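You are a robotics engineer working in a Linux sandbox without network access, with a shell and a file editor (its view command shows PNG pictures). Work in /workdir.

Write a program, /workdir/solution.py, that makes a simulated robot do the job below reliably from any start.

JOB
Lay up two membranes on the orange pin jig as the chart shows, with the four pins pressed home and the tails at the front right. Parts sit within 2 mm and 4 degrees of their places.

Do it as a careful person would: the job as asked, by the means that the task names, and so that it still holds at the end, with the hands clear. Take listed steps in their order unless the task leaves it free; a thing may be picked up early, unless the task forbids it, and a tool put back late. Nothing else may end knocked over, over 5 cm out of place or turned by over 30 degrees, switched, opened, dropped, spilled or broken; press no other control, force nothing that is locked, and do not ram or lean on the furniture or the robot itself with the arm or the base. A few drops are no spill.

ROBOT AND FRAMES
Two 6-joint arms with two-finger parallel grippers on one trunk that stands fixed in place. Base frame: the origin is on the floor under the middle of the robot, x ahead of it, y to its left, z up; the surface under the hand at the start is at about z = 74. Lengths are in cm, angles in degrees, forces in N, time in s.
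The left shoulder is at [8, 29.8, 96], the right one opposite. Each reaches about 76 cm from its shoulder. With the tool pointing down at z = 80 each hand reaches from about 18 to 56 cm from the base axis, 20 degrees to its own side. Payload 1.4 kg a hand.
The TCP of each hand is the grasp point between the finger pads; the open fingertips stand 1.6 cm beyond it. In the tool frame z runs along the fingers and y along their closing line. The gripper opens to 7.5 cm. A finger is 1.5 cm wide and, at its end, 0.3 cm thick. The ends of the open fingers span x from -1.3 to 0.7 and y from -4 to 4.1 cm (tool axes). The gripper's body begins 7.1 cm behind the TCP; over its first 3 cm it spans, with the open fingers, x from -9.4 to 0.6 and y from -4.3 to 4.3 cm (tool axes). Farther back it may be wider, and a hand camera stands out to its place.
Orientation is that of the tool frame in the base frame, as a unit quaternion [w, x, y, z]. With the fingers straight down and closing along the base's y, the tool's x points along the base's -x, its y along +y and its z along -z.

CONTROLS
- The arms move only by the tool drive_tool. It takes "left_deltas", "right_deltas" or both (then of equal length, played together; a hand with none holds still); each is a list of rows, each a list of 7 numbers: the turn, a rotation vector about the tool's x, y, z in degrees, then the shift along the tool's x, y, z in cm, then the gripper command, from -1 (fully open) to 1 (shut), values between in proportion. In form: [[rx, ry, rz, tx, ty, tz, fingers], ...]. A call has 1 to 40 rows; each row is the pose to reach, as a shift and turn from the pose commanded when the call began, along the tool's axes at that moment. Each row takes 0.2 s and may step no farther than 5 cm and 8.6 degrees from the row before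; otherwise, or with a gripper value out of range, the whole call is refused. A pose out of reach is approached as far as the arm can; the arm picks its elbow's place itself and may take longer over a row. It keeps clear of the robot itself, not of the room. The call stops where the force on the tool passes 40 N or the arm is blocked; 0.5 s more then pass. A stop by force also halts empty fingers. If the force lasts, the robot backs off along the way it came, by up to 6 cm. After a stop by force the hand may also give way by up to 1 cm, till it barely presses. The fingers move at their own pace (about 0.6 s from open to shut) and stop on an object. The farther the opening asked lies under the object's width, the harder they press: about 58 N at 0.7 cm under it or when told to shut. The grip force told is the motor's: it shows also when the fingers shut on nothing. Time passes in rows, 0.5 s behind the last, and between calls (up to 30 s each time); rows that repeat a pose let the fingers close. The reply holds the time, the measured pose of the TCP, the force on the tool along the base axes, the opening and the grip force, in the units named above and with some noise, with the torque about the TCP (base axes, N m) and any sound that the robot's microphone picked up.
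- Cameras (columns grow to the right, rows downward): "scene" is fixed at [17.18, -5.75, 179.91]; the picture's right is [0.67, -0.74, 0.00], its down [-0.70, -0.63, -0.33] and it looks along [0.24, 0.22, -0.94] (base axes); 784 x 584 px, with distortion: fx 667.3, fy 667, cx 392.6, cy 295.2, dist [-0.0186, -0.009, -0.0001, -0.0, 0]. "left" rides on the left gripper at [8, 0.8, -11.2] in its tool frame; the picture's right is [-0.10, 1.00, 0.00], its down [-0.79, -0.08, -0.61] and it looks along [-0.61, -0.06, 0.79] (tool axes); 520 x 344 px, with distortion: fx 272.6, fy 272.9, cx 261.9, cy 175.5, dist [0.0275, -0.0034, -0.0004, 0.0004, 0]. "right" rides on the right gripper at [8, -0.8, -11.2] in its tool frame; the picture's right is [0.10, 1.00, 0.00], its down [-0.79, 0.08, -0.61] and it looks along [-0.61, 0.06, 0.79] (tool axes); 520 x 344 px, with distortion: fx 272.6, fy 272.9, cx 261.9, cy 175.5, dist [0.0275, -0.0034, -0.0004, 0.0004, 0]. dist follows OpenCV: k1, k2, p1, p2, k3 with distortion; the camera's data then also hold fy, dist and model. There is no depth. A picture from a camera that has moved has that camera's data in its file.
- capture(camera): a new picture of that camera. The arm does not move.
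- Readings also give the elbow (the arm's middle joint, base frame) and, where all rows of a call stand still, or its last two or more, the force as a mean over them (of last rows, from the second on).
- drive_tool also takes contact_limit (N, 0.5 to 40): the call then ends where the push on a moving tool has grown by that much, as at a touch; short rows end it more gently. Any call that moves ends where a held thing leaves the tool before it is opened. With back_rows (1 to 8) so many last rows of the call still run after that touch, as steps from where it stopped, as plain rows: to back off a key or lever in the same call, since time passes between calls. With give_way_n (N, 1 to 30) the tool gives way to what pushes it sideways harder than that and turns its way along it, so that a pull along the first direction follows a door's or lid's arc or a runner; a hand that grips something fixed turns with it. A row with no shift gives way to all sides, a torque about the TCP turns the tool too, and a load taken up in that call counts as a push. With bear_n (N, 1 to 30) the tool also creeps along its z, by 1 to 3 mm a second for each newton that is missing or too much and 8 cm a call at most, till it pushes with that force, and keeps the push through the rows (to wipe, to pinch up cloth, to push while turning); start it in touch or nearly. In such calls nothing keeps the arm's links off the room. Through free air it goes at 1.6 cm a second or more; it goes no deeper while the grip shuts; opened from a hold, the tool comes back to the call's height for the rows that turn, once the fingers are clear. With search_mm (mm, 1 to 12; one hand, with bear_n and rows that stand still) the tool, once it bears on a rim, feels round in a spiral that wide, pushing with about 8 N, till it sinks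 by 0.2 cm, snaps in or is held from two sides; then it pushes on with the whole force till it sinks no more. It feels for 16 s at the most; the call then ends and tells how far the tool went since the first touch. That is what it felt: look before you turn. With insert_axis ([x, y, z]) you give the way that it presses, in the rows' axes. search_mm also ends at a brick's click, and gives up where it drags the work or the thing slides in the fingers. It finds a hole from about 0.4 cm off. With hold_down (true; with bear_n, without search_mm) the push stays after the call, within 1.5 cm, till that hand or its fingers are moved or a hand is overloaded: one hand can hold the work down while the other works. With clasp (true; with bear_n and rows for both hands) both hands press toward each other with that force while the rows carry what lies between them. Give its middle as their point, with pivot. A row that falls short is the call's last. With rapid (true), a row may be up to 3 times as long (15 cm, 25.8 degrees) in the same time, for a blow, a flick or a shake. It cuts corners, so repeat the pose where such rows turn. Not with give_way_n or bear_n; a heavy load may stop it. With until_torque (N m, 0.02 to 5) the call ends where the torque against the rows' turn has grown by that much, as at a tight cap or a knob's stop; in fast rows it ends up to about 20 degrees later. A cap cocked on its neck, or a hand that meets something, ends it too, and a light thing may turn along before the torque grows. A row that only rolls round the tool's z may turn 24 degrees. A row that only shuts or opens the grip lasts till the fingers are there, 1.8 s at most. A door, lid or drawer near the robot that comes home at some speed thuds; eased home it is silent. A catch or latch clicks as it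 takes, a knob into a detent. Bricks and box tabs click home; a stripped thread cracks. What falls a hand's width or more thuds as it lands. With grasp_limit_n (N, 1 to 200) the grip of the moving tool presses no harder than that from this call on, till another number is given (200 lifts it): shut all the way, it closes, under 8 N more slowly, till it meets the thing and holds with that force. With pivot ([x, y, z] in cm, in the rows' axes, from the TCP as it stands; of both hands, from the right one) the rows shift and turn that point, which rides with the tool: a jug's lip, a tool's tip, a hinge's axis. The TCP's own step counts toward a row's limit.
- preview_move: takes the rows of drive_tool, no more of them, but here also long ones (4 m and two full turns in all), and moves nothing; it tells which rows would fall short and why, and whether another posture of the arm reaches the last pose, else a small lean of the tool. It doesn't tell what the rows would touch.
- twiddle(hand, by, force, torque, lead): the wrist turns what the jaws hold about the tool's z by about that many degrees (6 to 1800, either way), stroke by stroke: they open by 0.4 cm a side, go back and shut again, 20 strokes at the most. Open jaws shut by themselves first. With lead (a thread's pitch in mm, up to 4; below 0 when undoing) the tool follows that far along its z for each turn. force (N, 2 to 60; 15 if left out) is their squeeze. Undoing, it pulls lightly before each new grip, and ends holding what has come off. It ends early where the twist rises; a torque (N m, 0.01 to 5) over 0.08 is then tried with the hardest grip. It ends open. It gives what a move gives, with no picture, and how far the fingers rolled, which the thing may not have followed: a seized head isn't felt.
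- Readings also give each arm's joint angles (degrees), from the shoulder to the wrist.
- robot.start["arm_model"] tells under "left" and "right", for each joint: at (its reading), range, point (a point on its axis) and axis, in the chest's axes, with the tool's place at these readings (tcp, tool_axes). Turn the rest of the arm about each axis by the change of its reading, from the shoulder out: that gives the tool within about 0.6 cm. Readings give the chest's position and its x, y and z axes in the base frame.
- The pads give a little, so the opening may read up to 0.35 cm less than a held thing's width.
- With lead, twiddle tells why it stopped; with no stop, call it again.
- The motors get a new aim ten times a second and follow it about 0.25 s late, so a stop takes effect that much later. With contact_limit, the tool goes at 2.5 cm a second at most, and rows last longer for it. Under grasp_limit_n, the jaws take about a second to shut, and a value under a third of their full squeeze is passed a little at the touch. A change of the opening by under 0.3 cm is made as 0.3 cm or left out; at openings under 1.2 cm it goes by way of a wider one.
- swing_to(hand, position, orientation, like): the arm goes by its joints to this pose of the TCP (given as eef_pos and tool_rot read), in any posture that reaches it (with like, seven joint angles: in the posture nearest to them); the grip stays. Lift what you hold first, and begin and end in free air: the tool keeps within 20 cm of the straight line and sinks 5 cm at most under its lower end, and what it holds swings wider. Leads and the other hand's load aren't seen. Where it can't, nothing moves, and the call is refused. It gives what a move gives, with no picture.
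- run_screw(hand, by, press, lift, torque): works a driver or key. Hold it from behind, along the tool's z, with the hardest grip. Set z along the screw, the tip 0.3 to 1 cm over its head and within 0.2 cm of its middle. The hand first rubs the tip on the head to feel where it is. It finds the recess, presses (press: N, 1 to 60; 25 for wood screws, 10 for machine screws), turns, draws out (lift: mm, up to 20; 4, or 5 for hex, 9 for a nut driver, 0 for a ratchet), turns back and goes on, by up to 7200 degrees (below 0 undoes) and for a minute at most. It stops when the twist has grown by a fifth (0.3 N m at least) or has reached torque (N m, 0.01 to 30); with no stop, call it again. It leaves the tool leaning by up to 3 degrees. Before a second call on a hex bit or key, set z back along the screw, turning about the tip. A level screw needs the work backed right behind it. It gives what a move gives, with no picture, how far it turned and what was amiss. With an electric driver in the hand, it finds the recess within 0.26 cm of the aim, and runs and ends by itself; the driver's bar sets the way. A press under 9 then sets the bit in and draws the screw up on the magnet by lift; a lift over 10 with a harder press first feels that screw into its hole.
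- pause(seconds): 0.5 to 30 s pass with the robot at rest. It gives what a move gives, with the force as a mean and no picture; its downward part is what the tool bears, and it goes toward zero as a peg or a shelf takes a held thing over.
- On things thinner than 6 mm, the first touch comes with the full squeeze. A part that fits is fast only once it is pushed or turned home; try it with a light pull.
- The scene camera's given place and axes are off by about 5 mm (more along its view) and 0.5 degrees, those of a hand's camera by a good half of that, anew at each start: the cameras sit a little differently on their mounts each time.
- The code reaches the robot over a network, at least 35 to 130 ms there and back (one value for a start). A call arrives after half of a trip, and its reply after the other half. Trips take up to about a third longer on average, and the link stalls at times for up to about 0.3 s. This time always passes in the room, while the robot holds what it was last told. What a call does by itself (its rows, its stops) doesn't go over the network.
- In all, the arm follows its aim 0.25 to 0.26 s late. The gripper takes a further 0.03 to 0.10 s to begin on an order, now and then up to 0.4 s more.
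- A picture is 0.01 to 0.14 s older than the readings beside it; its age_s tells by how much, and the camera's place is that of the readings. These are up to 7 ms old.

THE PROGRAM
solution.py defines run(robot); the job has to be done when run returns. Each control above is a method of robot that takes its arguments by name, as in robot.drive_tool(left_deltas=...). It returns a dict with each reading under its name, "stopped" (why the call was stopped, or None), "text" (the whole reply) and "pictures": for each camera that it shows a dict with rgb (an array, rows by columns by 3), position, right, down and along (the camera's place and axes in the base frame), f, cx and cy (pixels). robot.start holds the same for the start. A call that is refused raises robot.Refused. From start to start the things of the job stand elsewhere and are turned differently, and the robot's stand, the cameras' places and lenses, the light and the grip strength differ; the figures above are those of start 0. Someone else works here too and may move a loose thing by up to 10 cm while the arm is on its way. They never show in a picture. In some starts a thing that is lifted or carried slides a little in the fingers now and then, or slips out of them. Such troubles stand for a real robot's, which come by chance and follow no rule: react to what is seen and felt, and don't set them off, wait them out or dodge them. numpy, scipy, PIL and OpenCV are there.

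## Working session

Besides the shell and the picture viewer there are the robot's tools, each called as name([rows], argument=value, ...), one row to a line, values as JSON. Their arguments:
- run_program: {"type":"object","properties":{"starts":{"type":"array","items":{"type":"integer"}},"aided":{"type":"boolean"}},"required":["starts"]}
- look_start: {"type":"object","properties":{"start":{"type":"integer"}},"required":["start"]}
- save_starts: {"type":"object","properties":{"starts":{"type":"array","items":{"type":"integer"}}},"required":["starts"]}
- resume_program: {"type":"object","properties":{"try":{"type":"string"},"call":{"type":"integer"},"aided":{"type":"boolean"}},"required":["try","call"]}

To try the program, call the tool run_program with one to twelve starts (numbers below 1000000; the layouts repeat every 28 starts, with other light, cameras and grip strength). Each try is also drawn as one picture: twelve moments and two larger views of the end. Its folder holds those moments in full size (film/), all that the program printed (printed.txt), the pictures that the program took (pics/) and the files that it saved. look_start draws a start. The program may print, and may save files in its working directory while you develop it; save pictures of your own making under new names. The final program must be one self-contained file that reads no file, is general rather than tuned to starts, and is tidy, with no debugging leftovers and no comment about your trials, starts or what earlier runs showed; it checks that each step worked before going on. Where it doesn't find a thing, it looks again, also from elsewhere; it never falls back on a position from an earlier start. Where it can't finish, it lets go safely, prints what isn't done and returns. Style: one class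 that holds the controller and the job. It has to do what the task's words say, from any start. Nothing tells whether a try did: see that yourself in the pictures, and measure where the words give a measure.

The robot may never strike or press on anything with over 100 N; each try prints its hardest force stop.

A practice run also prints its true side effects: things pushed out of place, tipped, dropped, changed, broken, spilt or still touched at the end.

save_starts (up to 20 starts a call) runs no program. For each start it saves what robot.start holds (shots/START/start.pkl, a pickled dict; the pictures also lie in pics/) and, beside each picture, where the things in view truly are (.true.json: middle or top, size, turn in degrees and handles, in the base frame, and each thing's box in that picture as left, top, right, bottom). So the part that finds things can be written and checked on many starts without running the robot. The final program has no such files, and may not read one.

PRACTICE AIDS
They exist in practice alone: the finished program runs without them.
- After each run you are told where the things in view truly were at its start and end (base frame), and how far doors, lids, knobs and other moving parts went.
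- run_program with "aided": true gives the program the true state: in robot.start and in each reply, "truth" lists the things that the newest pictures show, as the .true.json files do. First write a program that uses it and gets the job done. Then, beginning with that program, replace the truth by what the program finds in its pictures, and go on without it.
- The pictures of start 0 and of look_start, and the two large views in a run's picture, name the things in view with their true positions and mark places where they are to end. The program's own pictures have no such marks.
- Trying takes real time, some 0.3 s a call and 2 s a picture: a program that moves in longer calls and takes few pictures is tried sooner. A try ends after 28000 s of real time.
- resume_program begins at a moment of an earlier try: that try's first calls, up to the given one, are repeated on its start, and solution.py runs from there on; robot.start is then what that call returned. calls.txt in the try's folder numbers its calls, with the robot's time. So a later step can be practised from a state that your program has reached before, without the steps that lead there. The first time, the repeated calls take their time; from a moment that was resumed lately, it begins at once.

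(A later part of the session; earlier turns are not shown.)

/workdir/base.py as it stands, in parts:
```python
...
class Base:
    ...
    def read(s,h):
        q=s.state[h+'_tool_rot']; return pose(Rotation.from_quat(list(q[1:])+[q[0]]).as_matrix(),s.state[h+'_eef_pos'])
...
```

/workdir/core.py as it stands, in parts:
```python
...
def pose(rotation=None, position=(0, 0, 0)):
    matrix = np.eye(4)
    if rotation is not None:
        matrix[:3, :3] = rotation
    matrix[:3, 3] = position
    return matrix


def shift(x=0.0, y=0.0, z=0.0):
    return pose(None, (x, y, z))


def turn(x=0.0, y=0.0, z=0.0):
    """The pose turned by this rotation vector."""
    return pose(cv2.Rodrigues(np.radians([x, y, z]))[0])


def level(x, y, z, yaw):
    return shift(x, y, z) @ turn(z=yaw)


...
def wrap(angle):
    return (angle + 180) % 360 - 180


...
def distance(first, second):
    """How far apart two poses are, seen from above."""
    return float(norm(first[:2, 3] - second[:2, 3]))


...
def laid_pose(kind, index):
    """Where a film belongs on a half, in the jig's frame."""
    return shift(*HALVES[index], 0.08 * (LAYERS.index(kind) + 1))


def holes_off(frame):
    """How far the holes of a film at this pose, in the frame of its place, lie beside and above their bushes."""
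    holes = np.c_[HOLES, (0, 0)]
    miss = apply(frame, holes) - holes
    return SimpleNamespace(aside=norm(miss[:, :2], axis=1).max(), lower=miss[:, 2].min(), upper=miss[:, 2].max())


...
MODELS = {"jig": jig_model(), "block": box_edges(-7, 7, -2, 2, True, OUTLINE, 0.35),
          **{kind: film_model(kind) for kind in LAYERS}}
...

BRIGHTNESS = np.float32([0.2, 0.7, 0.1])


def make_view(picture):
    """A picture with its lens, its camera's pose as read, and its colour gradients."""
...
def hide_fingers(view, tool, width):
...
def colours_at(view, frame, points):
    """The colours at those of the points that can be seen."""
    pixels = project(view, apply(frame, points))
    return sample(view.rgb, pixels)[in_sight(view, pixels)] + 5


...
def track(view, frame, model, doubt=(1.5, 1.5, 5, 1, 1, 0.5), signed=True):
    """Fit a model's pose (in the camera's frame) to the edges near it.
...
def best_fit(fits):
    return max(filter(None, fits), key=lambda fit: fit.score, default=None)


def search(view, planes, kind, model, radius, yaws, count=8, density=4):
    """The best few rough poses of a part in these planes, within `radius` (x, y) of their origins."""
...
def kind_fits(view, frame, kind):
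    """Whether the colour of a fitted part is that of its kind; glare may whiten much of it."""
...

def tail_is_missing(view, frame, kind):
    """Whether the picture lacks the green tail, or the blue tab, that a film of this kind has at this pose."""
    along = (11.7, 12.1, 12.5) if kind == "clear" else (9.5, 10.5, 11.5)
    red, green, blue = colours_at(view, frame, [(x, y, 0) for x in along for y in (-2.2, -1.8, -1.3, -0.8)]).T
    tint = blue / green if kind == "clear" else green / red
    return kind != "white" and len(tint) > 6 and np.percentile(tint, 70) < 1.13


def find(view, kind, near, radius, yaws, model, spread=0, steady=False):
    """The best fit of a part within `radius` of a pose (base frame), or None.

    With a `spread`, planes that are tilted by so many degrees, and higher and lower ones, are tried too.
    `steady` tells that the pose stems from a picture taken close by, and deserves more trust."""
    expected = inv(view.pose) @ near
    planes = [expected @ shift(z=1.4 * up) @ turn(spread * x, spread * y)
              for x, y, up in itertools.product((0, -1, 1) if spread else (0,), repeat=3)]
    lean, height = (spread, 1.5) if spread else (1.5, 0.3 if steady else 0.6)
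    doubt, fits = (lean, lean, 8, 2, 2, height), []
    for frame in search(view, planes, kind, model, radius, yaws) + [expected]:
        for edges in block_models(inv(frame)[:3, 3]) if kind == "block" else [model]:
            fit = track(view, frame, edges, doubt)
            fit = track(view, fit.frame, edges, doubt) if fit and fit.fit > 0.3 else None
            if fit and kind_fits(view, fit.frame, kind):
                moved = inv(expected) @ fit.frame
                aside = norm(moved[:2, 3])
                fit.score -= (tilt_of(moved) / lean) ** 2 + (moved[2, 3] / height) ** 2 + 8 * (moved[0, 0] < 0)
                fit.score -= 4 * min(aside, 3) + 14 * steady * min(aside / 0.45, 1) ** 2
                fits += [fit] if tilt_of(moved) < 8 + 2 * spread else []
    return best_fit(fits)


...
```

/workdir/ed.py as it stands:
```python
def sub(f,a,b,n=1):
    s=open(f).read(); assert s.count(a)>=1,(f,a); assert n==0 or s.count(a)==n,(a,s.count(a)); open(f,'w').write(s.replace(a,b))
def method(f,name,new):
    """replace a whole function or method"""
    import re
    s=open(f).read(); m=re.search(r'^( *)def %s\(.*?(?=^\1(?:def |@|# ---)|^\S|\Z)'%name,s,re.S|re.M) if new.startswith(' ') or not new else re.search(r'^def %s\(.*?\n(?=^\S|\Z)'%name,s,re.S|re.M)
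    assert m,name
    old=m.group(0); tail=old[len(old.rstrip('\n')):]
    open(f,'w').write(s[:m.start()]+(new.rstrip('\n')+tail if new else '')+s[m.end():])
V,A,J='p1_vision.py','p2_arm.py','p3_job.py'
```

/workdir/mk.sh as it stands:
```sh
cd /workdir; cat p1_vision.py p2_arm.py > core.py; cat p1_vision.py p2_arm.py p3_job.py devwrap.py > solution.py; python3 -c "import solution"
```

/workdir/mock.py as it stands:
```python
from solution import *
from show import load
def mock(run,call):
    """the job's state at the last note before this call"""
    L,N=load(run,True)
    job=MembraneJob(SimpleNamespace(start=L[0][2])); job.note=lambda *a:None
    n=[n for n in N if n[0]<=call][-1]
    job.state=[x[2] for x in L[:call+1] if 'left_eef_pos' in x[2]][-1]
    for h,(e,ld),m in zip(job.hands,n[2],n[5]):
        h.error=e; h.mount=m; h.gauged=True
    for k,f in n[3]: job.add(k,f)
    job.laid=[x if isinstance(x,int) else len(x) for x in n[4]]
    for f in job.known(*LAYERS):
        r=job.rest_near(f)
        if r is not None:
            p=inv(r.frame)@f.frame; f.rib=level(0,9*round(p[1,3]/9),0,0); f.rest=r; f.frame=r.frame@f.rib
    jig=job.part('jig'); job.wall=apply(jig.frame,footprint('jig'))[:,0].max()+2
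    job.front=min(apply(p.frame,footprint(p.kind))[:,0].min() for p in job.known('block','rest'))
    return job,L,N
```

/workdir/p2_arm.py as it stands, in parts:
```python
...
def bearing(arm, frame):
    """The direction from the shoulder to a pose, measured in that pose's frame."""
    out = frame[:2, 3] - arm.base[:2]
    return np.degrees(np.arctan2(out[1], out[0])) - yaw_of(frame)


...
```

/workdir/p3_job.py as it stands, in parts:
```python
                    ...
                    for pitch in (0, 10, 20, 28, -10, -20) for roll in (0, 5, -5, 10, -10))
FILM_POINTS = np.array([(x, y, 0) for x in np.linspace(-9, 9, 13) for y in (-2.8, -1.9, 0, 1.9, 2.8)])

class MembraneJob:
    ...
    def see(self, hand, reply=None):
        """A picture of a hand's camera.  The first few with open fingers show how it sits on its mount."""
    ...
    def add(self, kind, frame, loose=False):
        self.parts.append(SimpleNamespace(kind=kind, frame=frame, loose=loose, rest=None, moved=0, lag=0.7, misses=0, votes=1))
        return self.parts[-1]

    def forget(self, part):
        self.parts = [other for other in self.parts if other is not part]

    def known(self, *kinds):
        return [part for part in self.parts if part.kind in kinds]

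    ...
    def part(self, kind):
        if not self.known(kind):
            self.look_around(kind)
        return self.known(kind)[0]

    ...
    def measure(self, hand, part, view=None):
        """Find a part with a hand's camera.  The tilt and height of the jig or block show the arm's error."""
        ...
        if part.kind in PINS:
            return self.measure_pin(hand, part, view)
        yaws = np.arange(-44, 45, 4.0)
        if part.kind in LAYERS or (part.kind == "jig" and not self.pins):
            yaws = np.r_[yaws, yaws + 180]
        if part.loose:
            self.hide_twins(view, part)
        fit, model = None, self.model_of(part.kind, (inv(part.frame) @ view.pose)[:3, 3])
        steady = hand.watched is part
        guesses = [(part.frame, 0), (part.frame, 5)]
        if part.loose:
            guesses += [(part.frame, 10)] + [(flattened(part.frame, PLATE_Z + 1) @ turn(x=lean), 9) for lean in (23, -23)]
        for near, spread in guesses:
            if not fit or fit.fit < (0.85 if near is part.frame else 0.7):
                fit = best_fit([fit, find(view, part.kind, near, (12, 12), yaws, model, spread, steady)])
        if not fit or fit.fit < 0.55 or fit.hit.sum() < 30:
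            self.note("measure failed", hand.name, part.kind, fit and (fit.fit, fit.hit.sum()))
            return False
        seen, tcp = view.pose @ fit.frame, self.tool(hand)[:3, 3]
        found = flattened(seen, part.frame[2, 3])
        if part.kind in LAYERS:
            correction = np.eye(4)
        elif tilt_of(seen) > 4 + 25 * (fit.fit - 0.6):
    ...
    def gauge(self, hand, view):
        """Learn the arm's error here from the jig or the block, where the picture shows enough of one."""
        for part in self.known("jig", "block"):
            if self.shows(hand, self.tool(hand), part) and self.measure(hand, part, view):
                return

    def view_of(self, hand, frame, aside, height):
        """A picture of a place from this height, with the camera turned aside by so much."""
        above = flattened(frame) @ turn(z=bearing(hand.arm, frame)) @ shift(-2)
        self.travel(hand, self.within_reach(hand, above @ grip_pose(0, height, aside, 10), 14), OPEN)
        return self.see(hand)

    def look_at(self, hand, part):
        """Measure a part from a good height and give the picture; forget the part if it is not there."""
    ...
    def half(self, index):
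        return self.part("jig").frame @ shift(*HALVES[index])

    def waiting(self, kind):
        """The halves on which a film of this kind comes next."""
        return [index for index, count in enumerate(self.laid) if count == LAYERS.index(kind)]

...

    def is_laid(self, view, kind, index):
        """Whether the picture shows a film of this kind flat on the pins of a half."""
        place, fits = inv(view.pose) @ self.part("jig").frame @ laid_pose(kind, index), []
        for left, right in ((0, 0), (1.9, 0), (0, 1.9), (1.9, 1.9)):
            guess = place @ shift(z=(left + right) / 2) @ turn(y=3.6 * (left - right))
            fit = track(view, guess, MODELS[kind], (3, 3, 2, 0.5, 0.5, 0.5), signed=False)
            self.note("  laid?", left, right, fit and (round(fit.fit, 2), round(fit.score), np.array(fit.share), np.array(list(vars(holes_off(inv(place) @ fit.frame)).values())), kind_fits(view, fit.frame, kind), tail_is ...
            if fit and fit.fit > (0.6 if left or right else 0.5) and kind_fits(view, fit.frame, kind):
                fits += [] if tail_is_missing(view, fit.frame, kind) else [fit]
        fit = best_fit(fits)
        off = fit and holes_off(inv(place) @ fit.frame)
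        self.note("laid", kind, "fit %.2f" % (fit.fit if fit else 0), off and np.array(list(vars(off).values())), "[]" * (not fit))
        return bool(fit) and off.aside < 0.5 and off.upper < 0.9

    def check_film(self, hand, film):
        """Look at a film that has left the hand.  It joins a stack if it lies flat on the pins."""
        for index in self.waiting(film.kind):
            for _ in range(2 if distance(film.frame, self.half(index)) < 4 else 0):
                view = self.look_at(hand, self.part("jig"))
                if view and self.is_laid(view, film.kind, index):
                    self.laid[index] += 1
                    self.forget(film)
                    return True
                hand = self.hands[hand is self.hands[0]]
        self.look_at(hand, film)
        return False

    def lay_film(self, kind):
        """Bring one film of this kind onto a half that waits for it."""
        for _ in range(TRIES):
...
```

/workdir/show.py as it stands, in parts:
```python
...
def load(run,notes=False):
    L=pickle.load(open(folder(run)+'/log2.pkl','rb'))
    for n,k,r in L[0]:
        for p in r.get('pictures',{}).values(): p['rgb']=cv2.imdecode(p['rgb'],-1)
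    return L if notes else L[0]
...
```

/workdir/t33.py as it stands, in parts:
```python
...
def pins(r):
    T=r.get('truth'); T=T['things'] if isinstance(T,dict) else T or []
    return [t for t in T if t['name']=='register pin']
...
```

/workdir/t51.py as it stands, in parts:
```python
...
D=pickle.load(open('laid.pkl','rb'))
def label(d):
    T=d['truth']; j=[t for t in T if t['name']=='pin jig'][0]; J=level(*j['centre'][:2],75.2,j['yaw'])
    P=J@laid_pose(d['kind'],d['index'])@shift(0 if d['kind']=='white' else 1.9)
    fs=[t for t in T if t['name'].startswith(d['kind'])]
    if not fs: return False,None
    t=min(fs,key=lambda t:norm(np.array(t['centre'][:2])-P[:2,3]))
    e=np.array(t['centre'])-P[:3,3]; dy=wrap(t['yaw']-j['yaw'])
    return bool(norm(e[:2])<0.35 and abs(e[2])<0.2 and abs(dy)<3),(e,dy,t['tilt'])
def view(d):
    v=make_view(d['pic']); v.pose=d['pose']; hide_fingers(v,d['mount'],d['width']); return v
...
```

```bash
cd /workdir && cat > t53.py <<'E'
from t51 import *
from multiprocessing import Pool
PERCHES=[shift(z=0.95)@turn(y=6.9),shift(z=0.95)@turn(y=-6.9),shift(y=-2.8)@turn(x=23)@shift(y=2.8)]
def one(n):
    d=D[n]; kind=d['kind']; v=view(d); ok,e=label(d); P=d['jig']@laid_pose(kind,d['index']); place=inv(v.pose)@P
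    f=track(v,place,MODELS[kind],(3,3,2,.5,.5,.5),signed=False); o=f and holes_off(inv(place)@f.frame)
    s='%d %s flat %.2f %4.0f %s |'%(n,ok,f.fit,f.score,np.array(list(vars(o).values())))
    for g in PERCHES:
        fits=[track(v,place@shift(x,y)@g,MODELS[kind],(4,2,3,.7,.7,.3),signed=False) for x in (0,-.8,.8) for y in (0,-.8,.8)]
        fits=[track(v,f.frame,MODELS[kind],(4,2,3,.7,.7,.3),signed=False) for f in fits if f]
        f=best_fit([f for f in fits if f and holes_off(inv(place)@f.frame).upper>1.2 and holes_off(inv(place)@f.frame).lower>-.4])
        s+=' %.2f %4.0f %s |'%(f.fit,f.score,np.array(list(vars(holes_off(inv(place)@f.frame)).values()))) if f else ' - |'
    return s
with Pool(8) as p: print('\n'.join(p.map(one,[n for n,d in enumerate(D) if d['kind']=='clear' and n<245])))
E
python3 t53.py; nproc
```

```text
5 True flat 0.76  120 [ 0.22 -0.13  0.21] | 0.31 -156 [ 0.37 -0.37  1.44] | 0.48  -51 [1.19 1.13 1.25] | 0.39 -105 [0.73 0.79 1.41] |
6 True flat 0.69   73 [0.13 0.05 0.27] | 0.50  -39 [1.07 0.7  1.35] | 0.42  -93 [1.44 0.42 1.92] | 0.39  -84 [0.74 0.65 2.33] |
11 True flat 0.68   67 [ 0.15 -0.24  0.06] | 0.36 -155 [1.73 0.99 1.78] | 0.45  -65 [1.13 1.17 1.2 ] | 0.49  -56 [1.03 0.5  1.38] |
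12 True flat 0.88  194 [0.32 0.07 0.44] | 0.54  -15 [1.07 0.31 1.4 ] | 0.67   30 [1.16 0.68 1.23] | 0.46  -92 [1.55 1.   1.74] |
17 True flat 0.77  124 [ 0.19 -0.3  -0.04] | 0.35 -120 [0.38 0.1  1.2 ] | 0.50  -30 [1.17 1.24 1.31] | 0.43  -81 [2.01 0.96 2.27] |
18 True flat 0.71   93 [0.28 0.13 0.49] | 0.50  -34 [0.57 0.41 1.26] | 0.55    8 [0.78 0.42 1.39] | 0.42  -84 [0.75 0.75 1.35] |
24 True flat 0.78  127 [ 0.37 -0.05  0.37] | 0.22 -190 [1.07 0.14 2.35] | 0.51  -25 [1.57 1.26 1.61] | 0.51  -32 [1.59 1.26 1.64] |
25 True flat 0.66   48 [0.11 0.04 0.27] | 0.47  -59 [1.12 0.83 1.3 ] | 0.38 -113 [1.45 0.05 1.68] | 0.45  -51 [0.59 0.94 1.82] |
30 True flat 0.79  135 [ 0.27 -0.06  0.28] | 0.42  -87 [ 1.53 -0.17  1.41] | 0.54  -18 [1.52 1.32 1.6 ] | 0.50  -32 [2.29 1.15 2.36] |
31 True flat 0.72   89 [ 0.18 -0.01  0.42] | 0.52  -34 [0.93 1.38 1.68] | 0.39 -115 [1.51 0.14 1.96] | 0.39  -99 [0.57 1.25 2.02] |
36 True flat 0.89  184 [ 0.16 -0.19  0.13] | 0.27 -184 [1.18 0.79 1.67] | 0.53  -31 [1.08 1.16 1.26] | 0.43  -79 [1.8  0.89 1.99] |
37 True flat 0.69   84 [ 0.09 -0.02 -0.02] | 0.48  -45 [0.87 0.73 1.52] | 0.42  -72 [1.16 0.71 2.07] | 0.33 -143 [1.59 1.74 2.44] |
42 True flat 0.72   74 [0.46 0.12 0.58] | 0.28 -152 [ 0.35 -0.22  1.77] | 0.49  -47 [1.73 1.76 1.88] | 0.31 -129 [0.32 1.22 1.53] |
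43 True flat 0.85  167 [0.23 0.02 0.2 ] | 0.53   -9 [1.16 0.63 1.41] | 0.70   55 [1.71 0.43 1.41] | 0.34 -138 [1.83 0.85 1.58] |
48 True flat 0.77  114 [ 0.13 -0.03  0.2 ] | 0.44  -78 [1.26 0.74 1.65] | 0.48  -60 [1.39 1.51 1.63] | 0.42  -91 [0.47 1.19 1.73] |
49 True flat 0.80  142 [ 0.24 -0.07  0.32] | 0.29 -180 [1.44 0.71 3.34] | 0.49  -42 [1.16 1.19 1.21] | 0.43  -79 [1.94 1.15 2.45] |
54 True flat 0.74  108 [ 0.21 -0.04  0.24] | 0.37 -112 [ 0.21 -0.37  1.44] | 0.51  -29 [1.23 1.26 1.38] | 0.42  -89 [1.01 2.41 2.61] |
55 True flat 0.77  114 [0.22 0.11 0.51] | 0.49  -53 [0.78 1.12 1.63] | 0.40 -108 [1.15 0.8  3.46] | 0.49  -49 [1.65 1.05 1.39] |
60 True flat 0.72   78 [0.2  0.06 0.41] | 0.35 -116 [1.39 0.29 2.29] | 0.42 -103 [ 1.44 -0.06  1.67] | 0.45  -65 [0.47 0.86 1.66] |
61 True flat 0.86  163 [0.41 0.03 0.29] | 0.40  -91 [1.8  1.04 2.33] | 0.51  -39 [1.57 0.03 1.58] | 0.37 -105 [1.6  0.99 1.75] |
66 True flat 0.64   41 [ 0.08 -0.02  0.42] | 0.17 -163 [1.28 0.1  3.24] | 0.20 -179 [1.29 1.01 2.75] | 0.47  -59 [0.53 1.32 1.58] |
67 True flat 0.73  101 [ 0.31 -0.5  -0.09] | 0.30 -158 [ 0.23 -0.16  1.8 ] | 0.52  -22 [1.28 1.22 1.49] | 0.43  -78 [0.97 2.38 2.4 ] |
72 True flat 0.76  116 [ 0.11 -0.01  0.24] | 0.42 -107 [1.72 1.33 1.86] | 0.63   12 [1.32 0.6  1.3 ] | 0.38 -112 [0.43 1.65 1.67] |
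73 True flat 0.72   92 [ 0.13 -0.2   0.03] | 0.34 -121 [ 0.17 -0.09  1.47] | 0.33 -120 [ 0.21 -0.05  1.64] | 0.42  -98 [0.22 1.03 1.21] |
78 True flat 0.82  151 [ 0.23 -0.08  0.19] | 0.31 -138 [ 0.11 -0.29  1.6 ] | 0.53  -19 [1.47 1.28 1.34] | 0.36 -118 [0.69 1.15 1.26] |
79 True flat 0.78  116 [0.2  0.12 0.41] | 0.49  -50 [1.11 1.01 1.49] | 0.40 -107 [1.4  0.21 2.09] | 0.46  -61 [0.45 0.5  1.55] |
84 True flat 0.67   73 [ 0.07 -0.01  0.05] | 0.37 -114 [0.65 0.61 1.72] | 0.53  -24 [1.2  1.06 1.58] | 0.54  -31 [0.99 0.84 1.25] |
85 True flat 0.71   61 [ 0.22 -0.38  0.07] | 0.42  -77 [0.56 0.74 1.25] | 0.56  -10 [0.68 1.1  1.52] | 0.35  -97 [1.47 2.21 2.27] |
90 True flat 0.73   96 [ 0.17 -0.08  0.22] | 0.29 -169 [ 0.3  -0.23  1.53] | 0.33 -128 [ 0.39 -0.08  2.14] | 0.42  -99 [0.64 2.03 2.06] |
91 True flat 0.72  100 [0.14 0.04 0.29] | 0.30 -160 [1.35 1.27 1.37] | 0.42 -107 [1.01 0.62 3.07] | 0.44  -74 [0.41 0.65 1.42] |
96 True flat 0.81  142 [ 0.23 -0.09  0.28] | 0.32 -143 [ 0.27 -0.3   1.75] | 0.53  -27 [1.28 1.2  1.54] | 0.40  -97 [2.04 1.06 2.41] |
97 True flat 0.61   30 [0.08 0.02 0.28] | 0.47  -67 [0.5  1.57 1.75] | 0.28 -142 [1.38 0.91 2.74] | 0.51  -36 [0.87 2.06 2.28] |
105 True flat 0.59   16 [0.3  0.38 0.5 ] | 0.42  -71 [0.56 0.29 1.93] | 0.27 -132 [1.23 0.9  2.57] | 0.51  -32 [0.72 1.72 1.88] |
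106 True flat 0.80  146 [ 0.24 -0.47 -0.17] | 0.36 -121 [ 0.31 -0.15  2.1 ] | 0.48  -47 [1.27 1.32 1.32] | 0.41  -91 [2.11 1.25 2.66] |
113 True flat 0.69   76 [ 0.24 -0.42  0.04] | 0.46  -65 [0.9  1.08 1.21] | 0.50  -42 [1.13 1.17 1.22] | 0.43  -80 [1.92 0.96 2.26] |
114 True flat 0.78  133 [0.19 0.08 0.34] | 0.50  -34 [0.75 0.66 1.42] | 0.41  -90 [1.23 0.81 2.36] | 0.40 -118 [0.29 1.19 1.37] |
119 True flat 0.76  107 [0.2  0.07 0.45] | 0.50  -34 [0.86 0.87 1.57] | 0.45  -79 [1.33 0.32 1.8 ] | 0.44  -64 [0.58 1.65 1.77] |
120 True flat 0.84  165 [ 0.11 -0.11  0.12] | 0.33 -121 [ 0.26 -0.29  1.44] | 0.55   -9 [1.39 1.17 1.36] | 0.44  -97 [0.15 0.93 1.2 ] |
130 True flat 0.84  165 [ 0.2  -0.38 -0.04] | 0.33 -139 [ 0.31 -0.38  1.47] | 0.51  -31 [1.18 1.08 1.29] | 0.53  -29 [0.86 0.28 1.25] |
131 True flat 0.70   53 [0.3  0.04 0.66] | 0.34  -96 [1.07 0.51 2.8 ] | 0.32 -113 [0.82 0.4  1.36] | 0.35  -75 [0.91 1.58 1.59] |
139 True flat 0.69   59 [ 0.16 -0.07  0.45] | 0.25 -139 [ 1.17 -0.1   1.46] | 0.30 -121 [1.21 0.82 2.47] | 0.53  -26 [0.66 1.6  1.8 ] |
140 True flat 0.72   96 [ 0.31 -0.58 -0.1 ] | 0.35 -130 [ 0.16 -0.28  1.3 ] | 0.45  -67 [1.26 1.18 1.34] | 0.45  -67 [1.94 1.19 2.5 ] |
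145 True flat 0.78  133 [ 0.34 -0.06  0.37] | 0.34 -121 [ 0.2  -0.13  1.68] | 0.52  -25 [1.59 1.31 1.68] | 0.44  -74 [2.02 1.19 1.93] |
146 True flat 0.67   60 [0.16 0.03 0.31] | 0.48  -58 [1.1  0.69 1.32] | 0.38  -95 [0.73 0.06 2.12] | 0.45  -64 [0.68 0.9  2.07] |
151 True flat 0.78  136 [ 0.27 -0.05  0.3 ] | 0.32 -141 [ 0.18 -0.26  1.59] | 0.49  -45 [1.3  1.13 1.3 ] | 0.42  -84 [2.28 1.2  2.43] |
152 True flat 0.73   79 [0.23 0.17 0.59] | 0.50  -44 [1.04 0.84 1.36] | 0.41  -99 [1.2  0.59 3.23] | 0.45  -63 [0.61 1.17 1.85] |
157 True flat 0.72   81 [ 0.1  -0.05  0.17] | 0.46  -67 [1.18 0.73 1.44] | 0.38 -115 [1.45 0.1  1.68] | 0.40  -85 [0.94 1.94 2.74] |
158 True flat 0.80  146 [0.24 0.   0.28] | 0.29 -155 [ 0.08 -0.17  1.62] | 0.54  -10 [1.58 1.28 1.6 ] | 0.40  -92 [2.16 1.23 2.09] |
163 True flat 0.69   76 [ 0.27 -0.12  0.22] | 0.25 -184 [ 0.37 -0.38  1.57] | 0.47  -57 [1.19 1.26 1.27] | 0.42  -87 [1.82 0.86 2.06] |
164 True flat 0.82  162 [0.3  0.08 0.34] | 0.52  -25 [1.12 0.21 1.49] | 0.46  -64 [ 0.88 -0.37  1.24] | 0.53  -29 [1.7  0.54 1.35] |
194 True flat 0.72  100 [ 0.31 -0.15  0.35] | 0.23 -204 [1.12 0.07 2.52] | 0.49  -38 [1.13 1.14 1.25] | 0.41 -107 [0.8  2.16 2.33] |
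195 True flat 0.81  144 [0.2  0.09 0.31] | 0.43  -80 [1.44 0.63 2.55] | 0.44  -89 [1.28 0.57 1.37] | 0.38 -102 [1.58 1.02 1.66] |
200 True flat 0.78  127 [ 0.34 -0.02  0.45] | 0.34 -132 [ 0.32 -0.29  2.05] | 0.53  -36 [1.45 1.29 1.83] | 0.43  -88 [1.75 1.23 1.95] |
201 True flat 0.75  101 [0.07 0.02 0.25] | 0.44  -94 [1.23 1.05 1.67] | 0.44 -100 [1.09 0.44 1.98] | 0.41  -96 [0.39 1.36 1.58] |
206 True flat 0.79  114 [ 0.16 -0.02  0.3 ] | 0.51  -37 [1.15 1.07 1.39] | 0.38 -101 [1.72 0.17 1.9 ] | 0.46  -56 [0.36 0.63 1.59] |
207 True flat 0.73  105 [ 0.38 -0.06  0.37] | 0.29 -169 [0.34 0.13 1.93] | 0.51  -30 [1.38 1.14 1.25] | 0.53  -24 [1.48 1.24 1.41] |
212 True flat 0.76  119 [ 0.27 -0.08  0.42] | 0.35 -118 [ 0.31 -0.31  1.71] | 0.49  -40 [1.15 1.17 1.31] | 0.42  -90 [1.13 0.05 1.21] |
213 True flat 0.67   62 [ 0.11 -0.2  -0.19] | 0.47  -63 [0.99 0.88 1.33] | 0.48  -46 [0.83 0.33 1.74] | 0.41  -82 [1.38 0.93 1.75] |
221 True flat 0.65   57 [ 0.21 -0.34  0.06] | 0.24 -210 [1.37 1.04 2.04] | 0.43  -73 [1.27 0.83 1.35] | 0.39 -114 [0.81 2.16 2.3 ] |
222 True flat 0.70   46 [ 0.2  -0.24  0.05] | 0.20 -138 [1.27 1.26 1.96] | 0.27 -134 [0.87 1.19 1.55] | 0.37  -74 [0.92 1.12 1.57] |
227 False flat 0.65   50 [ 0.2  -0.4  -0.01] | 0.30 -157 [1.03 0.99 1.95] | 0.58   -3 [0.87 0.6  1.28] | 0.86  197 [1.3  1.34 1.46] |
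228 False flat 0.80  116 [0.71 0.23 0.74] | 0.43  -86 [ 1.39 -0.03  2.17] | 0.42  -60 [1.25 0.63 1.94] | 0.60   24 [2.28 1.85 2.85] |
229 False flat 0.64   36 [ 0.18 -0.35 -0.04] | 0.40  -95 [2.46 1.24 3.33] | 0.45  -95 [0.67 0.13 1.4 ] | 0.86  192 [1.08 1.49 1.55] |
230 False flat 0.75   93 [ 0.23 -0.16  0.17] | 0.42  -65 [1.59 0.03 1.97] | 0.41  -63 [0.49 0.13 1.72] | 0.79  122 [1.16 1.48 1.56] |
231 True flat 0.68   42 [ 0.31 -0.09  0.63] | 0.36  -89 [ 0.92 -0.4   1.51] | 0.34 -102 [0.8  0.7  1.69] | 0.38  -75 [1.08 1.46 1.74] |
236 True flat 0.89  194 [ 0.21 -0.07  0.27] | 0.35 -125 [ 0.31 -0.35  1.98] | 0.54  -14 [1.32 1.33 1.62] | 0.44  -76 [2.09 1.25 2.53] |
237 True flat 0.63   39 [0.12 0.07 0.46] | 0.46  -60 [1.11 1.32 1.47] | 0.30 -136 [1.38 1.72 3.67] | 0.47  -60 [0.6  1.04 1.54] |
242 False flat 0.97  162 [ 0.1  -0.24 -0.23] | 0.29 -117 [0.98 0.49 2.63] | 0.37  -85 [1.58 0.71 3.19] | 0.35  -94 [1.23 1.92 2.9 ] |
243 False flat 0.64   31 [0.09 0.08 0.23] | 0.52  -15 [0.95 0.58 2.31] | 0.42  -78 [1.56 0.29 2.05] | 0.42  -79 [1.32 0.93 1.9 ] |
244 False flat 0.79   92 [ 0.09 -0.15 -0.15] | 0.42  -77 [ 1.37 -0.03  1.41] | 0.46  -53 [ 0.73 -0.32  1.38] | 0.58   -8 [0.5  0.99 1.24] |
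2
```

```bash
cd /workdir && python3 - <<'E'
from ed import *
sub(J,'''FILM_POINTS = np.array''','''PERCHES = [shift(x, y) @ perch for x in (0, -0.8, 0.8) for y in (0, -0.8, 0.8)      # of a film on the pins' points
           for perch in (shift(z=0.95) @ turn(y=7), shift(z=0.95) @ turn(y=-7), shift(z=1.1) @ turn(x=23))]
FILM_POINTS = np.array''')
method(J,'is_laid','''    def is_laid(self, view, kind, index):
        """Whether the picture shows a film of this kind flat on the pins of a half, rather than perched on them."""
        def off(fit):
            return holes_off(inv(place) @ fit.frame)

        place, model = inv(view.pose) @ self.part("jig").frame @ laid_pose(kind, index), MODELS[kind]
        flat = track(view, place, model, (3, 3, 2, 0.5, 0.5, 0.5), signed=False)
        fits = [track(view, place @ perch, model, (4, 2, 3, 0.7, 0.7, 0.3), signed=False) for perch in PERCHES]
        fits = [track(view, fit.frame, model, (4, 2, 3, 0.7, 0.7, 0.3), signed=False) for fit in fits if fit]
        perched = best_fit(fit for fit in fits if fit and off(fit).upper > 1.2 and off(fit).lower > -0.4)
        laid = (flat and flat.fit > 0.5 and off(flat).aside < 0.55 and off(flat).upper < 0.9
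                and kind_fits(view, flat.frame, kind) and tail_tint(view, flat.frame, kind) > TINTED
                and not (perched and perched.score > flat.score - 25))
        self.note("laid", kind, "fit %.2f" % (flat.fit if flat else 0), flat and (round(flat.score), np.array(list(vars(off(flat)).values())), "%.2f" % tail_tint(view, flat.frame, kind)), perched and round(perched.score), "[]" * (not laid))
        return bool(laid)
''')
method(J,'check_film','''    def check_film(self, hand, film):
        """Look at a film that has left the hand.  It joins a stack if it lies flat on the pins."""
        for index in self.waiting(film.kind):
            for _ in range(2 if distance(film.frame, self.half(index)) < 4 else 0):
                jig, spot = self.part("jig"), self.half(index) @ shift(1.9, -2.5)
                view = self.view_of(hand, spot, wrap(90 - bearing(hand.arm, spot)), 12)
                view = view if self.measure(hand, jig, view) else self.look_at(hand, jig)
                if view and self.is_laid(view, film.kind, index):
                    self.laid[index] += 1
                    self.forget(film)
                    return True
                hand = self.hands[hand is self.hands[0]]
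        self.look_at(hand, film)
        return False
''')
s=open(V).read()
a=s.index('def tail_is_missing'); b=s.index('def find(view')
s=s[:a]+'''def tail_tint(view, frame, kind):
    """How green the tail, or how blue the tab, of a film at this pose is; not a number where it can't be seen."""
    if kind == "white":
        return np.inf
    along = (11.7, 12.1, 12.5) if kind == "clear" else (9.5, 10.5, 11.5)
    red, green, blue = colours_at(view, frame, [(x, y, 0) for x in along for y in (-2.2, -1.8, -1.3, -0.8)]).T
    return np.percentile(blue / green if kind == "clear" else green / red, 70) if len(red) > 6 else np.nan


'''+s[b:]
s=s.replace('''BRIGHTNESS = np.float32([0.2, 0.7, 0.1])
''','''BRIGHTNESS = np.float32([0.2, 0.7, 0.1])
TINTED = 1.13       # the least ratio of two colours in a film's tail
''')
open(V,'w').write(s)
E
sh mk.sh; sed -n '/^5[0-9][0-9] /p' runs/045_start53/out.txt | grep -v "laid?" | cut -c1-220 | tail -n +20 | head -70
```

```text
529 measure left jig fit 0.91 n 203 [1.   0.   0.6  0.92] tilt 0.7 d [0.   0.   0.23] moved [ 0.47 -0.26  0.  ] -0.3 at [45.71  5.78 75.2 ] -88
529 holes [-0.95  0.25  5.01 -0.96  0.44  4.7 ]
531 load white fit 0.93 [0.98 0.88 1.   0.  ] [0.01 0.   0.  ] [-0.07 -0.02  0.  ]
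531 measure left jig fit 0.91 n 193 [1.   0.   0.69 0.91] tilt 0.1 d [ 0.    0.   -0.02] moved [0.01 0.03 0.  ] 0.3 at [45.74  5.77 75.2 ] -87
531 holes [ 0.27  0.1   2.59  0.27 -0.06  2.59]
533 load white fit 0.95 [1.   0.91 1.   0.  ] [-0. -0. -0.] [0.12 0.01 0.01]
533 measure left jig fit 0.91 n 194 [1.   0.   0.57 0.91] tilt 0.2 d [ 0.   0.  -0.1] moved [0.   0.04 0.  ] -0.1 at [45.78  5.77 75.2 ] -87
533 holes [ 0.16 -0.1   2.38  0.16 -0.14  2.44]
535 load white fit 0.94 [1.  0.9 1.  0. ] [ 0. -0. -0.] [-0.01 -0.01  0.  ]
535 measure left jig fit 0.92 n 197 [1.   0.   0.75 0.92] tilt 0.2 d [0.   0.   0.03] moved [-0.15  0.09  0.  ] 0.2 at [45.86  5.93 75.2 ] -87
535 holes [ 0.2  -0.09  2.77  0.2  -0.15  2.82]
537 dropped white [49.97  7.25 78.04]
538 slipped white 0.0 [49.81 10.46 78.56]
541 measure left jig fit 0.96 n 395 [1.   0.   1.   0.94] tilt 0.7 d [ 0.   -0.   -0.18] moved [-0.16  0.01  0.  ] -0.5 at [45.86  6.09 75.2 ] -88
541 laid white fit 0.97 [ 0.07 -0.03  0.01] 
541 film plan clear left 1 (0, 0.85, 0, 20, 0, False) False 2.0
543 measure left clear fit 0.97 n 183 [0.98 0.96 1.   0.  ] tilt 1.4 d [0. 0. 0.] moved [ 0.79 -0.02  0.21] 0.0 at [33.71 34.99 76.  ] -90
545 measure left clear fit 0.93 n 195 [1.   0.88 1.   0.  ] tilt 1.5 d [0. 0. 0.] moved [ 0.02  0.04 -0.1 ] -0.3 at [33.76 34.97 75.9 ] -90
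547 measure left clear fit 0.90 n 193 [1.   0.83 1.   0.  ] tilt 1.4 d [0. 0. 0.] moved [-0.08 -0.04 -0.  ] 0.2 at [33.71 35.05 75.9 ] -90
547 approached 2 -0.10 0.20 [ 0.24 -0.05 -0.21] False [-3.0, -0.4, 2.3]
549 load clear fit 0.91 [1.   0.86 1.   0.  ] [ 0.03  0.01 -0.01] [ 0.25 -0.07 -0.16]
553 dropped clear [45.1  15.78 79.85]
554 slipped clear 0.0 [45.09 16.16 80.34]
557 measure left jig fit 0.94 n 468 [1.   0.   0.98 0.91] tilt 0.3 d [-0.    0.    0.19] moved [ 0.16 -0.24  0.  ] 0.1 at [45.63  5.92 75.2 ] -88
557 measure left clear fit 0.81 n 191 [0.95 0.72 0.78 0.  ] tilt 1.0 d [0. 0. 0.] moved [ 8.79 -3.89  0.  ] 1.0 at [41.43  6.92 75.2 ] -88
557 film plan clear left 1 (0, -0.17, 0, 20, 0, True) True 3.0
559 measure left clear fit 0.85 n 143 [0.92 0.8  0.88 0.  ] tilt 1.9 d [0. 0. 0.] moved [0.07 0.11 0.15] 0.0 at [41.54  6.86 75.35] -88
561 measure left clear fit 0.86 n 166 [0.91 0.85 0.81 0.  ] tilt 1.6 d [0. 0. 0.] moved [-0.01 -0.04 -0.1 ] 0.2 at [41.5   6.87 75.25] -87
563 measure left clear fit 0.86 n 183 [0.8  0.9  0.88 0.  ] tilt 1.0 d [0. 0. 0.] moved [-0.07  0.08 -0.03] 0.2 at [41.58  6.94 75.23] -87
565 measure left clear fit 0.81 n 172 [0.77 0.83 0.88 0.  ] tilt 1.0 d [0. 0. 0.] moved [-0.01 -0.01 -0.  ] 0.1 at [41.57  6.95 75.22] -87
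565 approached 3 -0.14 0.20 [-0.16  0.25  0.03] False [-5.0, 1.7, 1.5]
567 empty grip 4.99
572 measure left jig fit 0.97 n 485 [1.   0.   1.   0.96] tilt 0.4 d [ 0.    0.   -0.11] moved [-0.1   0.32  0.  ] -0.1 at [45.95  6.03 75.2 ] -88
572 measure left clear fit 0.93 n 211 [0.92 0.98 0.81 0.  ] tilt 0.6 d [0. 0. 0.] moved [-0.09  0.2   0.03] -0.4 at [41.76  7.05 75.26] -87
574 measure left jig fit 0.94 n 422 [1.   0.   1.   0.92] tilt 0.4 d [ 0.   -0.    0.06] moved [-0.22  0.17  0.  ] 0.2 at [46.11  6.26 75.2 ] -88
574 laid clear fit 0.00 None []
577 measure right jig fit 0.89 n 470 [1.   0.   0.92 0.85] tilt 0.3 d [ 0.   -0.    0.09] moved [ 0.14 -0.15  0.  ] 0.0 at [45.97  6.12 75.2 ] -88
577 laid clear fit 0.00 None []
580 measure left jig fit 0.97 n 485 [1.   0.   1.   0.95] tilt 0.1 d [0. 0. 0.] moved [-0.04  0.06  0.  ] -0.0 at [46.03  6.16 75.2 ] -88
580 measure left clear fit 0.94 n 213 [0.92 0.99 0.81 0.  ] tilt 0.5 d [0. 0. 0.] moved [-0.11  0.09 -0.02] 0.1 at [41.85  7.16 75.25] -87
580 film plan clear left 1 (0, -0.15, 0, 20, 0, True) True 3.1
582 measure left clear fit 0.94 n 171 [0.89 0.99 0.88 0.  ] tilt 0.8 d [0. 0. 0.] moved [ 0.19 -0.02  0.05] -0.1 at [41.84  6.97 75.3 ] -87
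584 measure left clear fit 0.93 n 185 [0.91 0.94 0.88 0.  ] tilt 0.5 d [0. 0. 0.] moved [ 0.19 -0.18 -0.08] -0.1 at [41.67  6.77 75.22] -88
586 measure left clear fit 0.91 n 192 [0.91 0.9  0.88 0.  ] tilt 0.4 d [0. 0. 0.] moved [ 0.01 -0.06  0.01] 0.0 at [41.62  6.76 75.22] -88
586 approached 2 0.02 0.17 [-0.21 -0.27  0.24] False [-1.7, 1.9, 2.7]
589 load clear fit 0.71 [0.66 0.71 0.88 0.  ] [-0.07 -0.06 -0.12] [0.99 0.11 0.34]
590 slipped clear 4.45 [41.59  7.31 78.11]
593 measure left jig fit 0.88 n 389 [1.   0.   1.   0.84] tilt 0.3 d [-0.    0.   -0.01] moved [-0.03  0.01  0.  ] -0.0 at [46.04  6.19 75.2 ] -88
593 laid clear fit 0.00 None []
596 measure right jig fit 0.88 n 472 [1.   0.   0.96 0.84] tilt 0.3 d [ 0.    0.   -0.06] moved [0.02 0.04 0.  ] 0.0 at [46.08  6.17 75.2 ] -87
596 laid clear fit 0.00 None []
599 measure left jig fit 0.92 n 468 [1.  0.  1.  0.9] tilt 0.2 d [ 0.    0.   -0.02] moved [ 0.15 -0.1   0.  ] -0.3 at [45.99  6.02 75.2 ] -88
599 measure left clear fit 0.69 n 157 [0.93 0.52 0.81 0.  ] tilt 0.9 d [0. 0. 0.] moved [-0.13  0.25  0.07] -0.2 at [41.8   7.06 75.27] -88
599 film plan clear left 1 (0, -0.1, 0, 20, 0, True) True 3.1
```

```bash
cd /workdir && cat > t54.py <<'E'
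from t51 import *
g=[];b=[]
for n,d in enumerate(D):
    if d['kind']=='green': continue
    v=view(d); ok,e=label(d); t=tail_tint(v,inv(v.pose)@d['jig']@laid_pose('clear',d['index']),'clear')
    (g if ok and d['kind']=='clear' else b).append(t)
print(np.sort(g)); print(np.sort(b))
# clear films on rests, hand pictures
from show import load
import glob,re
ts=[]
for f in sorted(glob.glob('runs/04[0-5]_start*')):
    m=re.search(r'(\d+)_start(\d+)',f); L,N=load('%d_%s'%(int(m[1]),m[2]),True); out=open(f+'/out.txt').read()
    calls={int(x) for x in re.findall(r'\n(\d+) measure \w+ clear fit',out)}
    for k,n in enumerate(N):
        if n[1]=='approached' and n[0] in calls:
            i=n[0]; r=L[i][2]; h=list(r['pictures'])[0]; hi=h=='right'; v=make_view(r['pictures'][h])
            r=[x[2] for x in L[:i] if x[0]=="drive_tool"][-1]; w_,x,y,z=r[h+'_tool_rot']; read=pose(Rotation.from_quat([x,y,z,w_]).as_matrix(),r[h+'_eef_pos']); E=n[2][hi][0]
            tool=pose(E[:3,:3]@read[:3,:3],read[:3,3]+E[:3,3]); v.pose=tool@inv(n[5][hi]); hide_fingers(v,n[5][hi],r[h+'_width'])
            fr=min((fr for k,fr in n[3] if k=='clear'),key=lambda fr:distance(fr,tool))
            ts.append(tail_tint(v,inv(v.pose)@fr,'clear'))
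print(np.sort(ts))
E
python3 t54.py
```

```text
[1.41 1.41 1.43 1.44 1.44 1.46 1.48 1.49 1.51 1.52 1.52 1.53 1.53 1.54 1.55 1.56 1.56 1.58 1.58 1.59 1.59 1.6  1.6  1.62 1.62 1.64 1.64 1.64 1.65 1.65 1.65 1.66 1.67 1.67 1.68 1.68 1.69 1.7  1.7
 1.71 1.73 1.74 1.75 1.75 1.85 1.94  nan  nan  nan  nan  nan  nan  nan  nan  nan  nan  nan  nan  nan  nan  nan  nan  nan]
[0.64 0.64 0.65 0.66 0.67 0.67 0.67 0.67 0.68 0.68 0.68 0.69 0.69 0.69 0.69 0.7  0.7  0.7  0.7  0.7  0.71 0.71 0.71 0.71 0.71 0.71 0.71 0.71 0.71 0.71 0.72 0.72 0.72 0.72 0.72 0.72 0.72 0.72 0.73
 0.74 0.74 0.74 0.74 0.75 0.75 0.75 0.75 0.75 0.76 0.76 0.77 0.77 0.77 0.78 0.78 0.78 0.78 0.78 0.79 0.79 0.79 0.79 0.79 0.79 0.8  0.8  0.8  0.8  0.8  0.8  0.81 0.81 0.81 0.82 0.84 0.84 0.85 0.88
 1.11 1.14 1.63 1.69  nan  nan  nan  nan  nan  nan  nan  nan  nan  nan  nan  nan  nan  nan  nan]Traceback (most recent call last):
  File "/workdir/t54.py", line 13, in <module>
    m=re.search(r'(\d+)_start(\d+)',f); L,N=load('%d_%s'%(int(m[1]),m[2]),True); out=open(f+'/out.txt').read()
                                            ~~~~^^^^^^^^^^^^^^^^^^^^^^^^^^^^^^^
  File "/workdir/show.py", line 6, in load
    L=pickle.load(open(folder(run)+'/log2.pkl','rb'))
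                  ~~~~^^^^^^^^^^^^^^^^^^^^^^^^^^^^^^
FileNotFoundError: [Errno 2] No such file or directory: '/workdir/runs/044_start30/log2.pkl'
```

```bash
cd /workdir && python3 - <<'E'
from ed import *
sub(V,'''def find(view, kind, near, radius, yaws, model, spread=0, steady=False):''','''def find(view, kind, near, radius, yaws, model, spread=0, steady=False, decoys=()):''')
sub(V,'''    `steady` tells that the pose stems from a picture taken close by, and deserves more trust."""
''','''    `steady` tells that the pose stems from a picture taken close by, and deserves more trust.
    At `decoys` lie things that only the colour of the tail tells from this film."""
    def mistaken(frame):
        offs = [holes_off(inv(decoy) @ view.pose @ frame) for decoy in decoys]
        return any(off.aside < 0.8 and off.upper < 1 for off in offs) and not tail_tint(view, frame, kind) > TINTED

''')
sub(V,'''            if fit and kind_fits(view, fit.frame, kind):
                moved =''','''            if fit and kind_fits(view, fit.frame, kind) and not mistaken(fit.frame):
                moved =''')
sub(J,'''        steady = hand.watched is part
''','''        steady = hand.watched is part
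        decoys = [self.half(index) for index in self.waiting("clear")] if part.kind == "clear" else []
''')
sub(J,'''(12, 12), yaws, model, spread, steady)])''','''(12, 12), yaws, model, spread, steady, decoys)])''')
E
sh mk.sh; sed -i 's/    m=re.search(r.(\\d+)_start(\\d+).,f); L,N/    if "044" in f: continue\n&/' t54.py; python3 t54.py | tail -4
python3 show.py 45_53 2 1 557 572; sed -n '/^[0-9]* \(dropped\|film plan\|ease\|slide\|stroke\|pull\|measure failed\)/p' runs/045_start6/out.txt | cut -c1-200; tail -12 runs/045_start6/out.txt | cut -c1-200
```

```text
 0.74 0.74 0.74 0.74 0.75 0.75 0.75 0.75 0.75 0.76 0.76 0.77 0.77 0.77 0.78 0.78 0.78 0.78 0.78 0.79 0.79 0.79 0.79 0.79 0.79 0.8  0.8  0.8  0.8  0.8  0.8  0.81 0.81 0.81 0.82 0.84 0.84 0.85 0.88
 1.11 1.14 1.63 1.69  nan  nan  nan  nan  nan  nan  nan  nan  nan  nan  nan  nan  nan  nan  nan]
[0.7  0.7  0.7  0.74 0.76 0.76 0.76 0.77 0.78 0.81 0.81 0.81 0.82 0.84 1.07 1.12 1.13 1.17 1.29 1.45 1.65 1.7  1.74 1.93 1.95  nan  nan  nan  nan  nan  nan  nan  nan  nan  nan  nan  nan  nan  nan
  nan  nan  nan  nan  nan  nan  nan  nan  nan  nan  nan  nan  nan  nan  nan  nan  nan  nan  nan  nan  nan  nan  nan  nan  nan  nan  nan  nan  nan]
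124 film plan green left 1 (0, 0.85, 180, 0, 0, False) False 0.0
139 dropped green [45.63 16.73 78.02]
143 film plan green right 0 (0, 0.85, 180, 28, 0, False) False 2.8
159 dropped green [ 47.35 -12.33  80.06]
163 ease jig [-3.04 -3.04]
163 stroke jig left [-10.7    9.9    0.69] [-4.99 -1.83] 4.1
174 pull [-1.69 -0.77  0.  ] 5.1
174 stroke jig left [-14.9   6.5   0.9] [ 0.5  -5.38] 0.1
184 pull [-0.29 -2.12  0.  ] -3.5
174 haul [-0.92 -3.  ] -5
174 stroke jig left [-14.9   6.5   0.9] [ 0.5  -5.38] 0.1
177 measure left jig fit 1.00 n 233 [1.   0.   0.97 1.  ] tilt 0.4 d [0.  0.  0.5] moved [-0.07 -0.17  0.  ] -0.3 at [39.86 14.9  75.2 ] -85
179 measure left jig fit 0.96 n 164 [1.   0.   0.77 1.  ] tilt 0.3 d [ 0.    0.   -0.09] moved [-0.08  0.05  0.  ] 0.2 at [39.9  14.98 75.2 ] -85
181 measure left jig fit 0.97 n 133 [1.   0.   0.84 1.  ] tilt 0.1 d [-0.    0.    0.02] moved [ 0.01 -0.03  0.  ] 0.1 at [39.88 14.97 75.2 ] -85
181 approached 2 -0.04 0.05 [0.34 0.06 0.27] False [0.1, 0.2, 1.6]
182   force [2.4, 3.7, 3.9]
184 measure left jig fit 0.95 n 188 [1.  0.  0.7 1. ] tilt 0.6 d [ 0.   -0.   -0.09] moved [ 2.09 -0.48  0.  ] -3.5 at [39.59 12.85 75.2 ] -88
184 pull [-0.29 -2.12  0.  ] -3.5
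184 haul [-0.48 -1.  ] -1
Not finished: a green film could not be laid
cpu 68
```

View /workdir/pics/a.png

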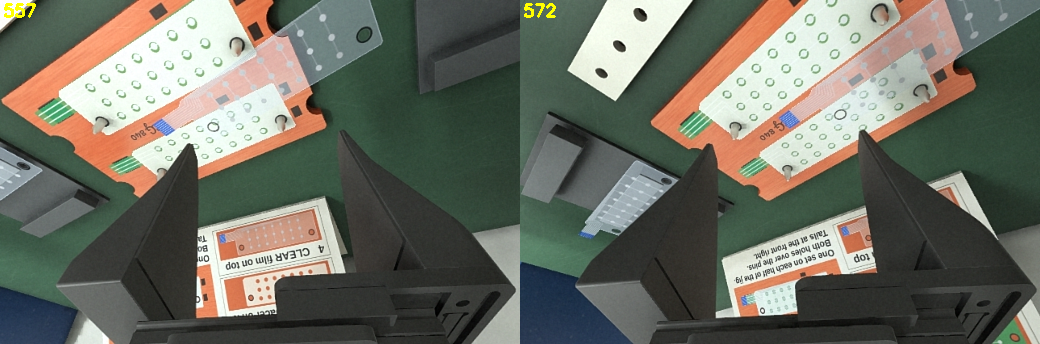

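```bash
cd /workdir && cat > t55.py <<'E'
from mock import *
import sys,time
job,L,N=mock('45_53',557); job.note=lambda *a:print(*a)
job.pins=[0,1,2,3]
for p in job.known('clear'): print(p.frame[:3,3])
job,L,N=mock('45_53',556); job.note=lambda *a:print(*a); job.pins=[0,1,2,3]
job.state=[x[2] for x in L[:558] if x[0]=='drive_tool'][-1]
film=job.add('clear',level(45.1,15.8,75.2,-88),True)
h=job.hands[0]; v=job.see(h,L[557][2]); job.gauge(h,v); t=time.time(); print(job.measure(h,film,v),time.time()-t)
print([t for t in L[557][2]['truth'] if 'clear' in t['name']])
E
python3 t55.py; sed -n '/^1[56][0-9] /p' runs/045_start6/out.txt | cut -c1-200 | head -30; python3 show.py 45_6 1 1.6 163
```

```text
[ 43.88 -20.91  76.05]
[41.43  6.92 75.2 ]
measure left jig fit 0.94 n 469 [1.   0.   0.98 0.91] tilt 0.3 d [0.   0.   0.18] moved [ 0.16 -0.23  0.  ] 0.1 at [45.64  5.92 75.2 ] -88
measure left clear fit 0.73 n 172 [0.57 0.76 1.   0.  ] tilt 1.0 d [0. 0. 0.] moved [-0.48  0.89  0.23] 6.5 at [45.97 16.31 75.43] -81
True 3.8838846683502197
[{'name': 'clear keypad film', 'centre': [47.1, 14.2, 75.4], 'size': [21.8, 5.6, 0.1], 'yaw': -81.0, 'tilt': 0, 'foot_top_z': [75.3, 75.4]}, {'name': 'clear keypad film', 'centre': [44.8, -23.0, 76.0], 'size': [21.8, 5.6, 0.1], 'yaw': -82.0, 'tilt': 0, 'foot_top_z': [76.0, 76.1]}]
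151 measure right green fit 0.93 n 210 [0.99 0.88 0.97 0.  ] tilt 2.9 d [0. 0. 0.] moved [-0.27  0.11 -0.03] 0.2 at [ 49.32 -12.43  75.58] -63
153 measure right green fit 0.93 n 209 [0.99 0.88 1.   0.  ] tilt 2.9 d [0. 0. 0.] moved [-0.11  0.05  0.09] 0.0 at [ 49.32 -12.3   75.67] -63
153 approached 3 -0.18 0.15 [-0.38  0.3  -0.1 ] False [5.2, 0.4, 0.6]
155 load green fit 0.94 [0.94 0.92 1.   0.  ] [ 0.01 -0.01 -0.01] [-0.62 -0.02  0.04]
159 dropped green [ 47.35 -12.33  80.06]
160 slipped green 0.0 [ 47.67 -13.09  80.51]
163 measure right jig fit 0.89 n 303 [1.   0.85 0.9  0.86] tilt 1.9 d [0.  0.  0.2] moved [0.41 0.5  0.  ] 0.7 at [42.15 14.89 75.2 ] -89
163 measure right green fit 0.88 n 214 [0.67 1.   0.97 0.  ] tilt 0.7 d [0. 0. 0.] moved [-0.01 -2.26 -0.7 ] -0.3 at [ 45.23 -13.31  74.5 ] -64
163 ease jig [-3.04 -3.04]
163 haul [-3.04 -3.04] -0
163 stroke jig left [-10.7    9.9    0.69] [-4.99 -1.83] 4.1
167 measure left jig fit 1.00 n 202 [1.   0.   1.   0.99] tilt 0.4 d [ 0.   -0.   -0.12] moved [-0.73 -0.4   0.  ] -0.3 at [41.74 15.62 75.2 ] -90
```

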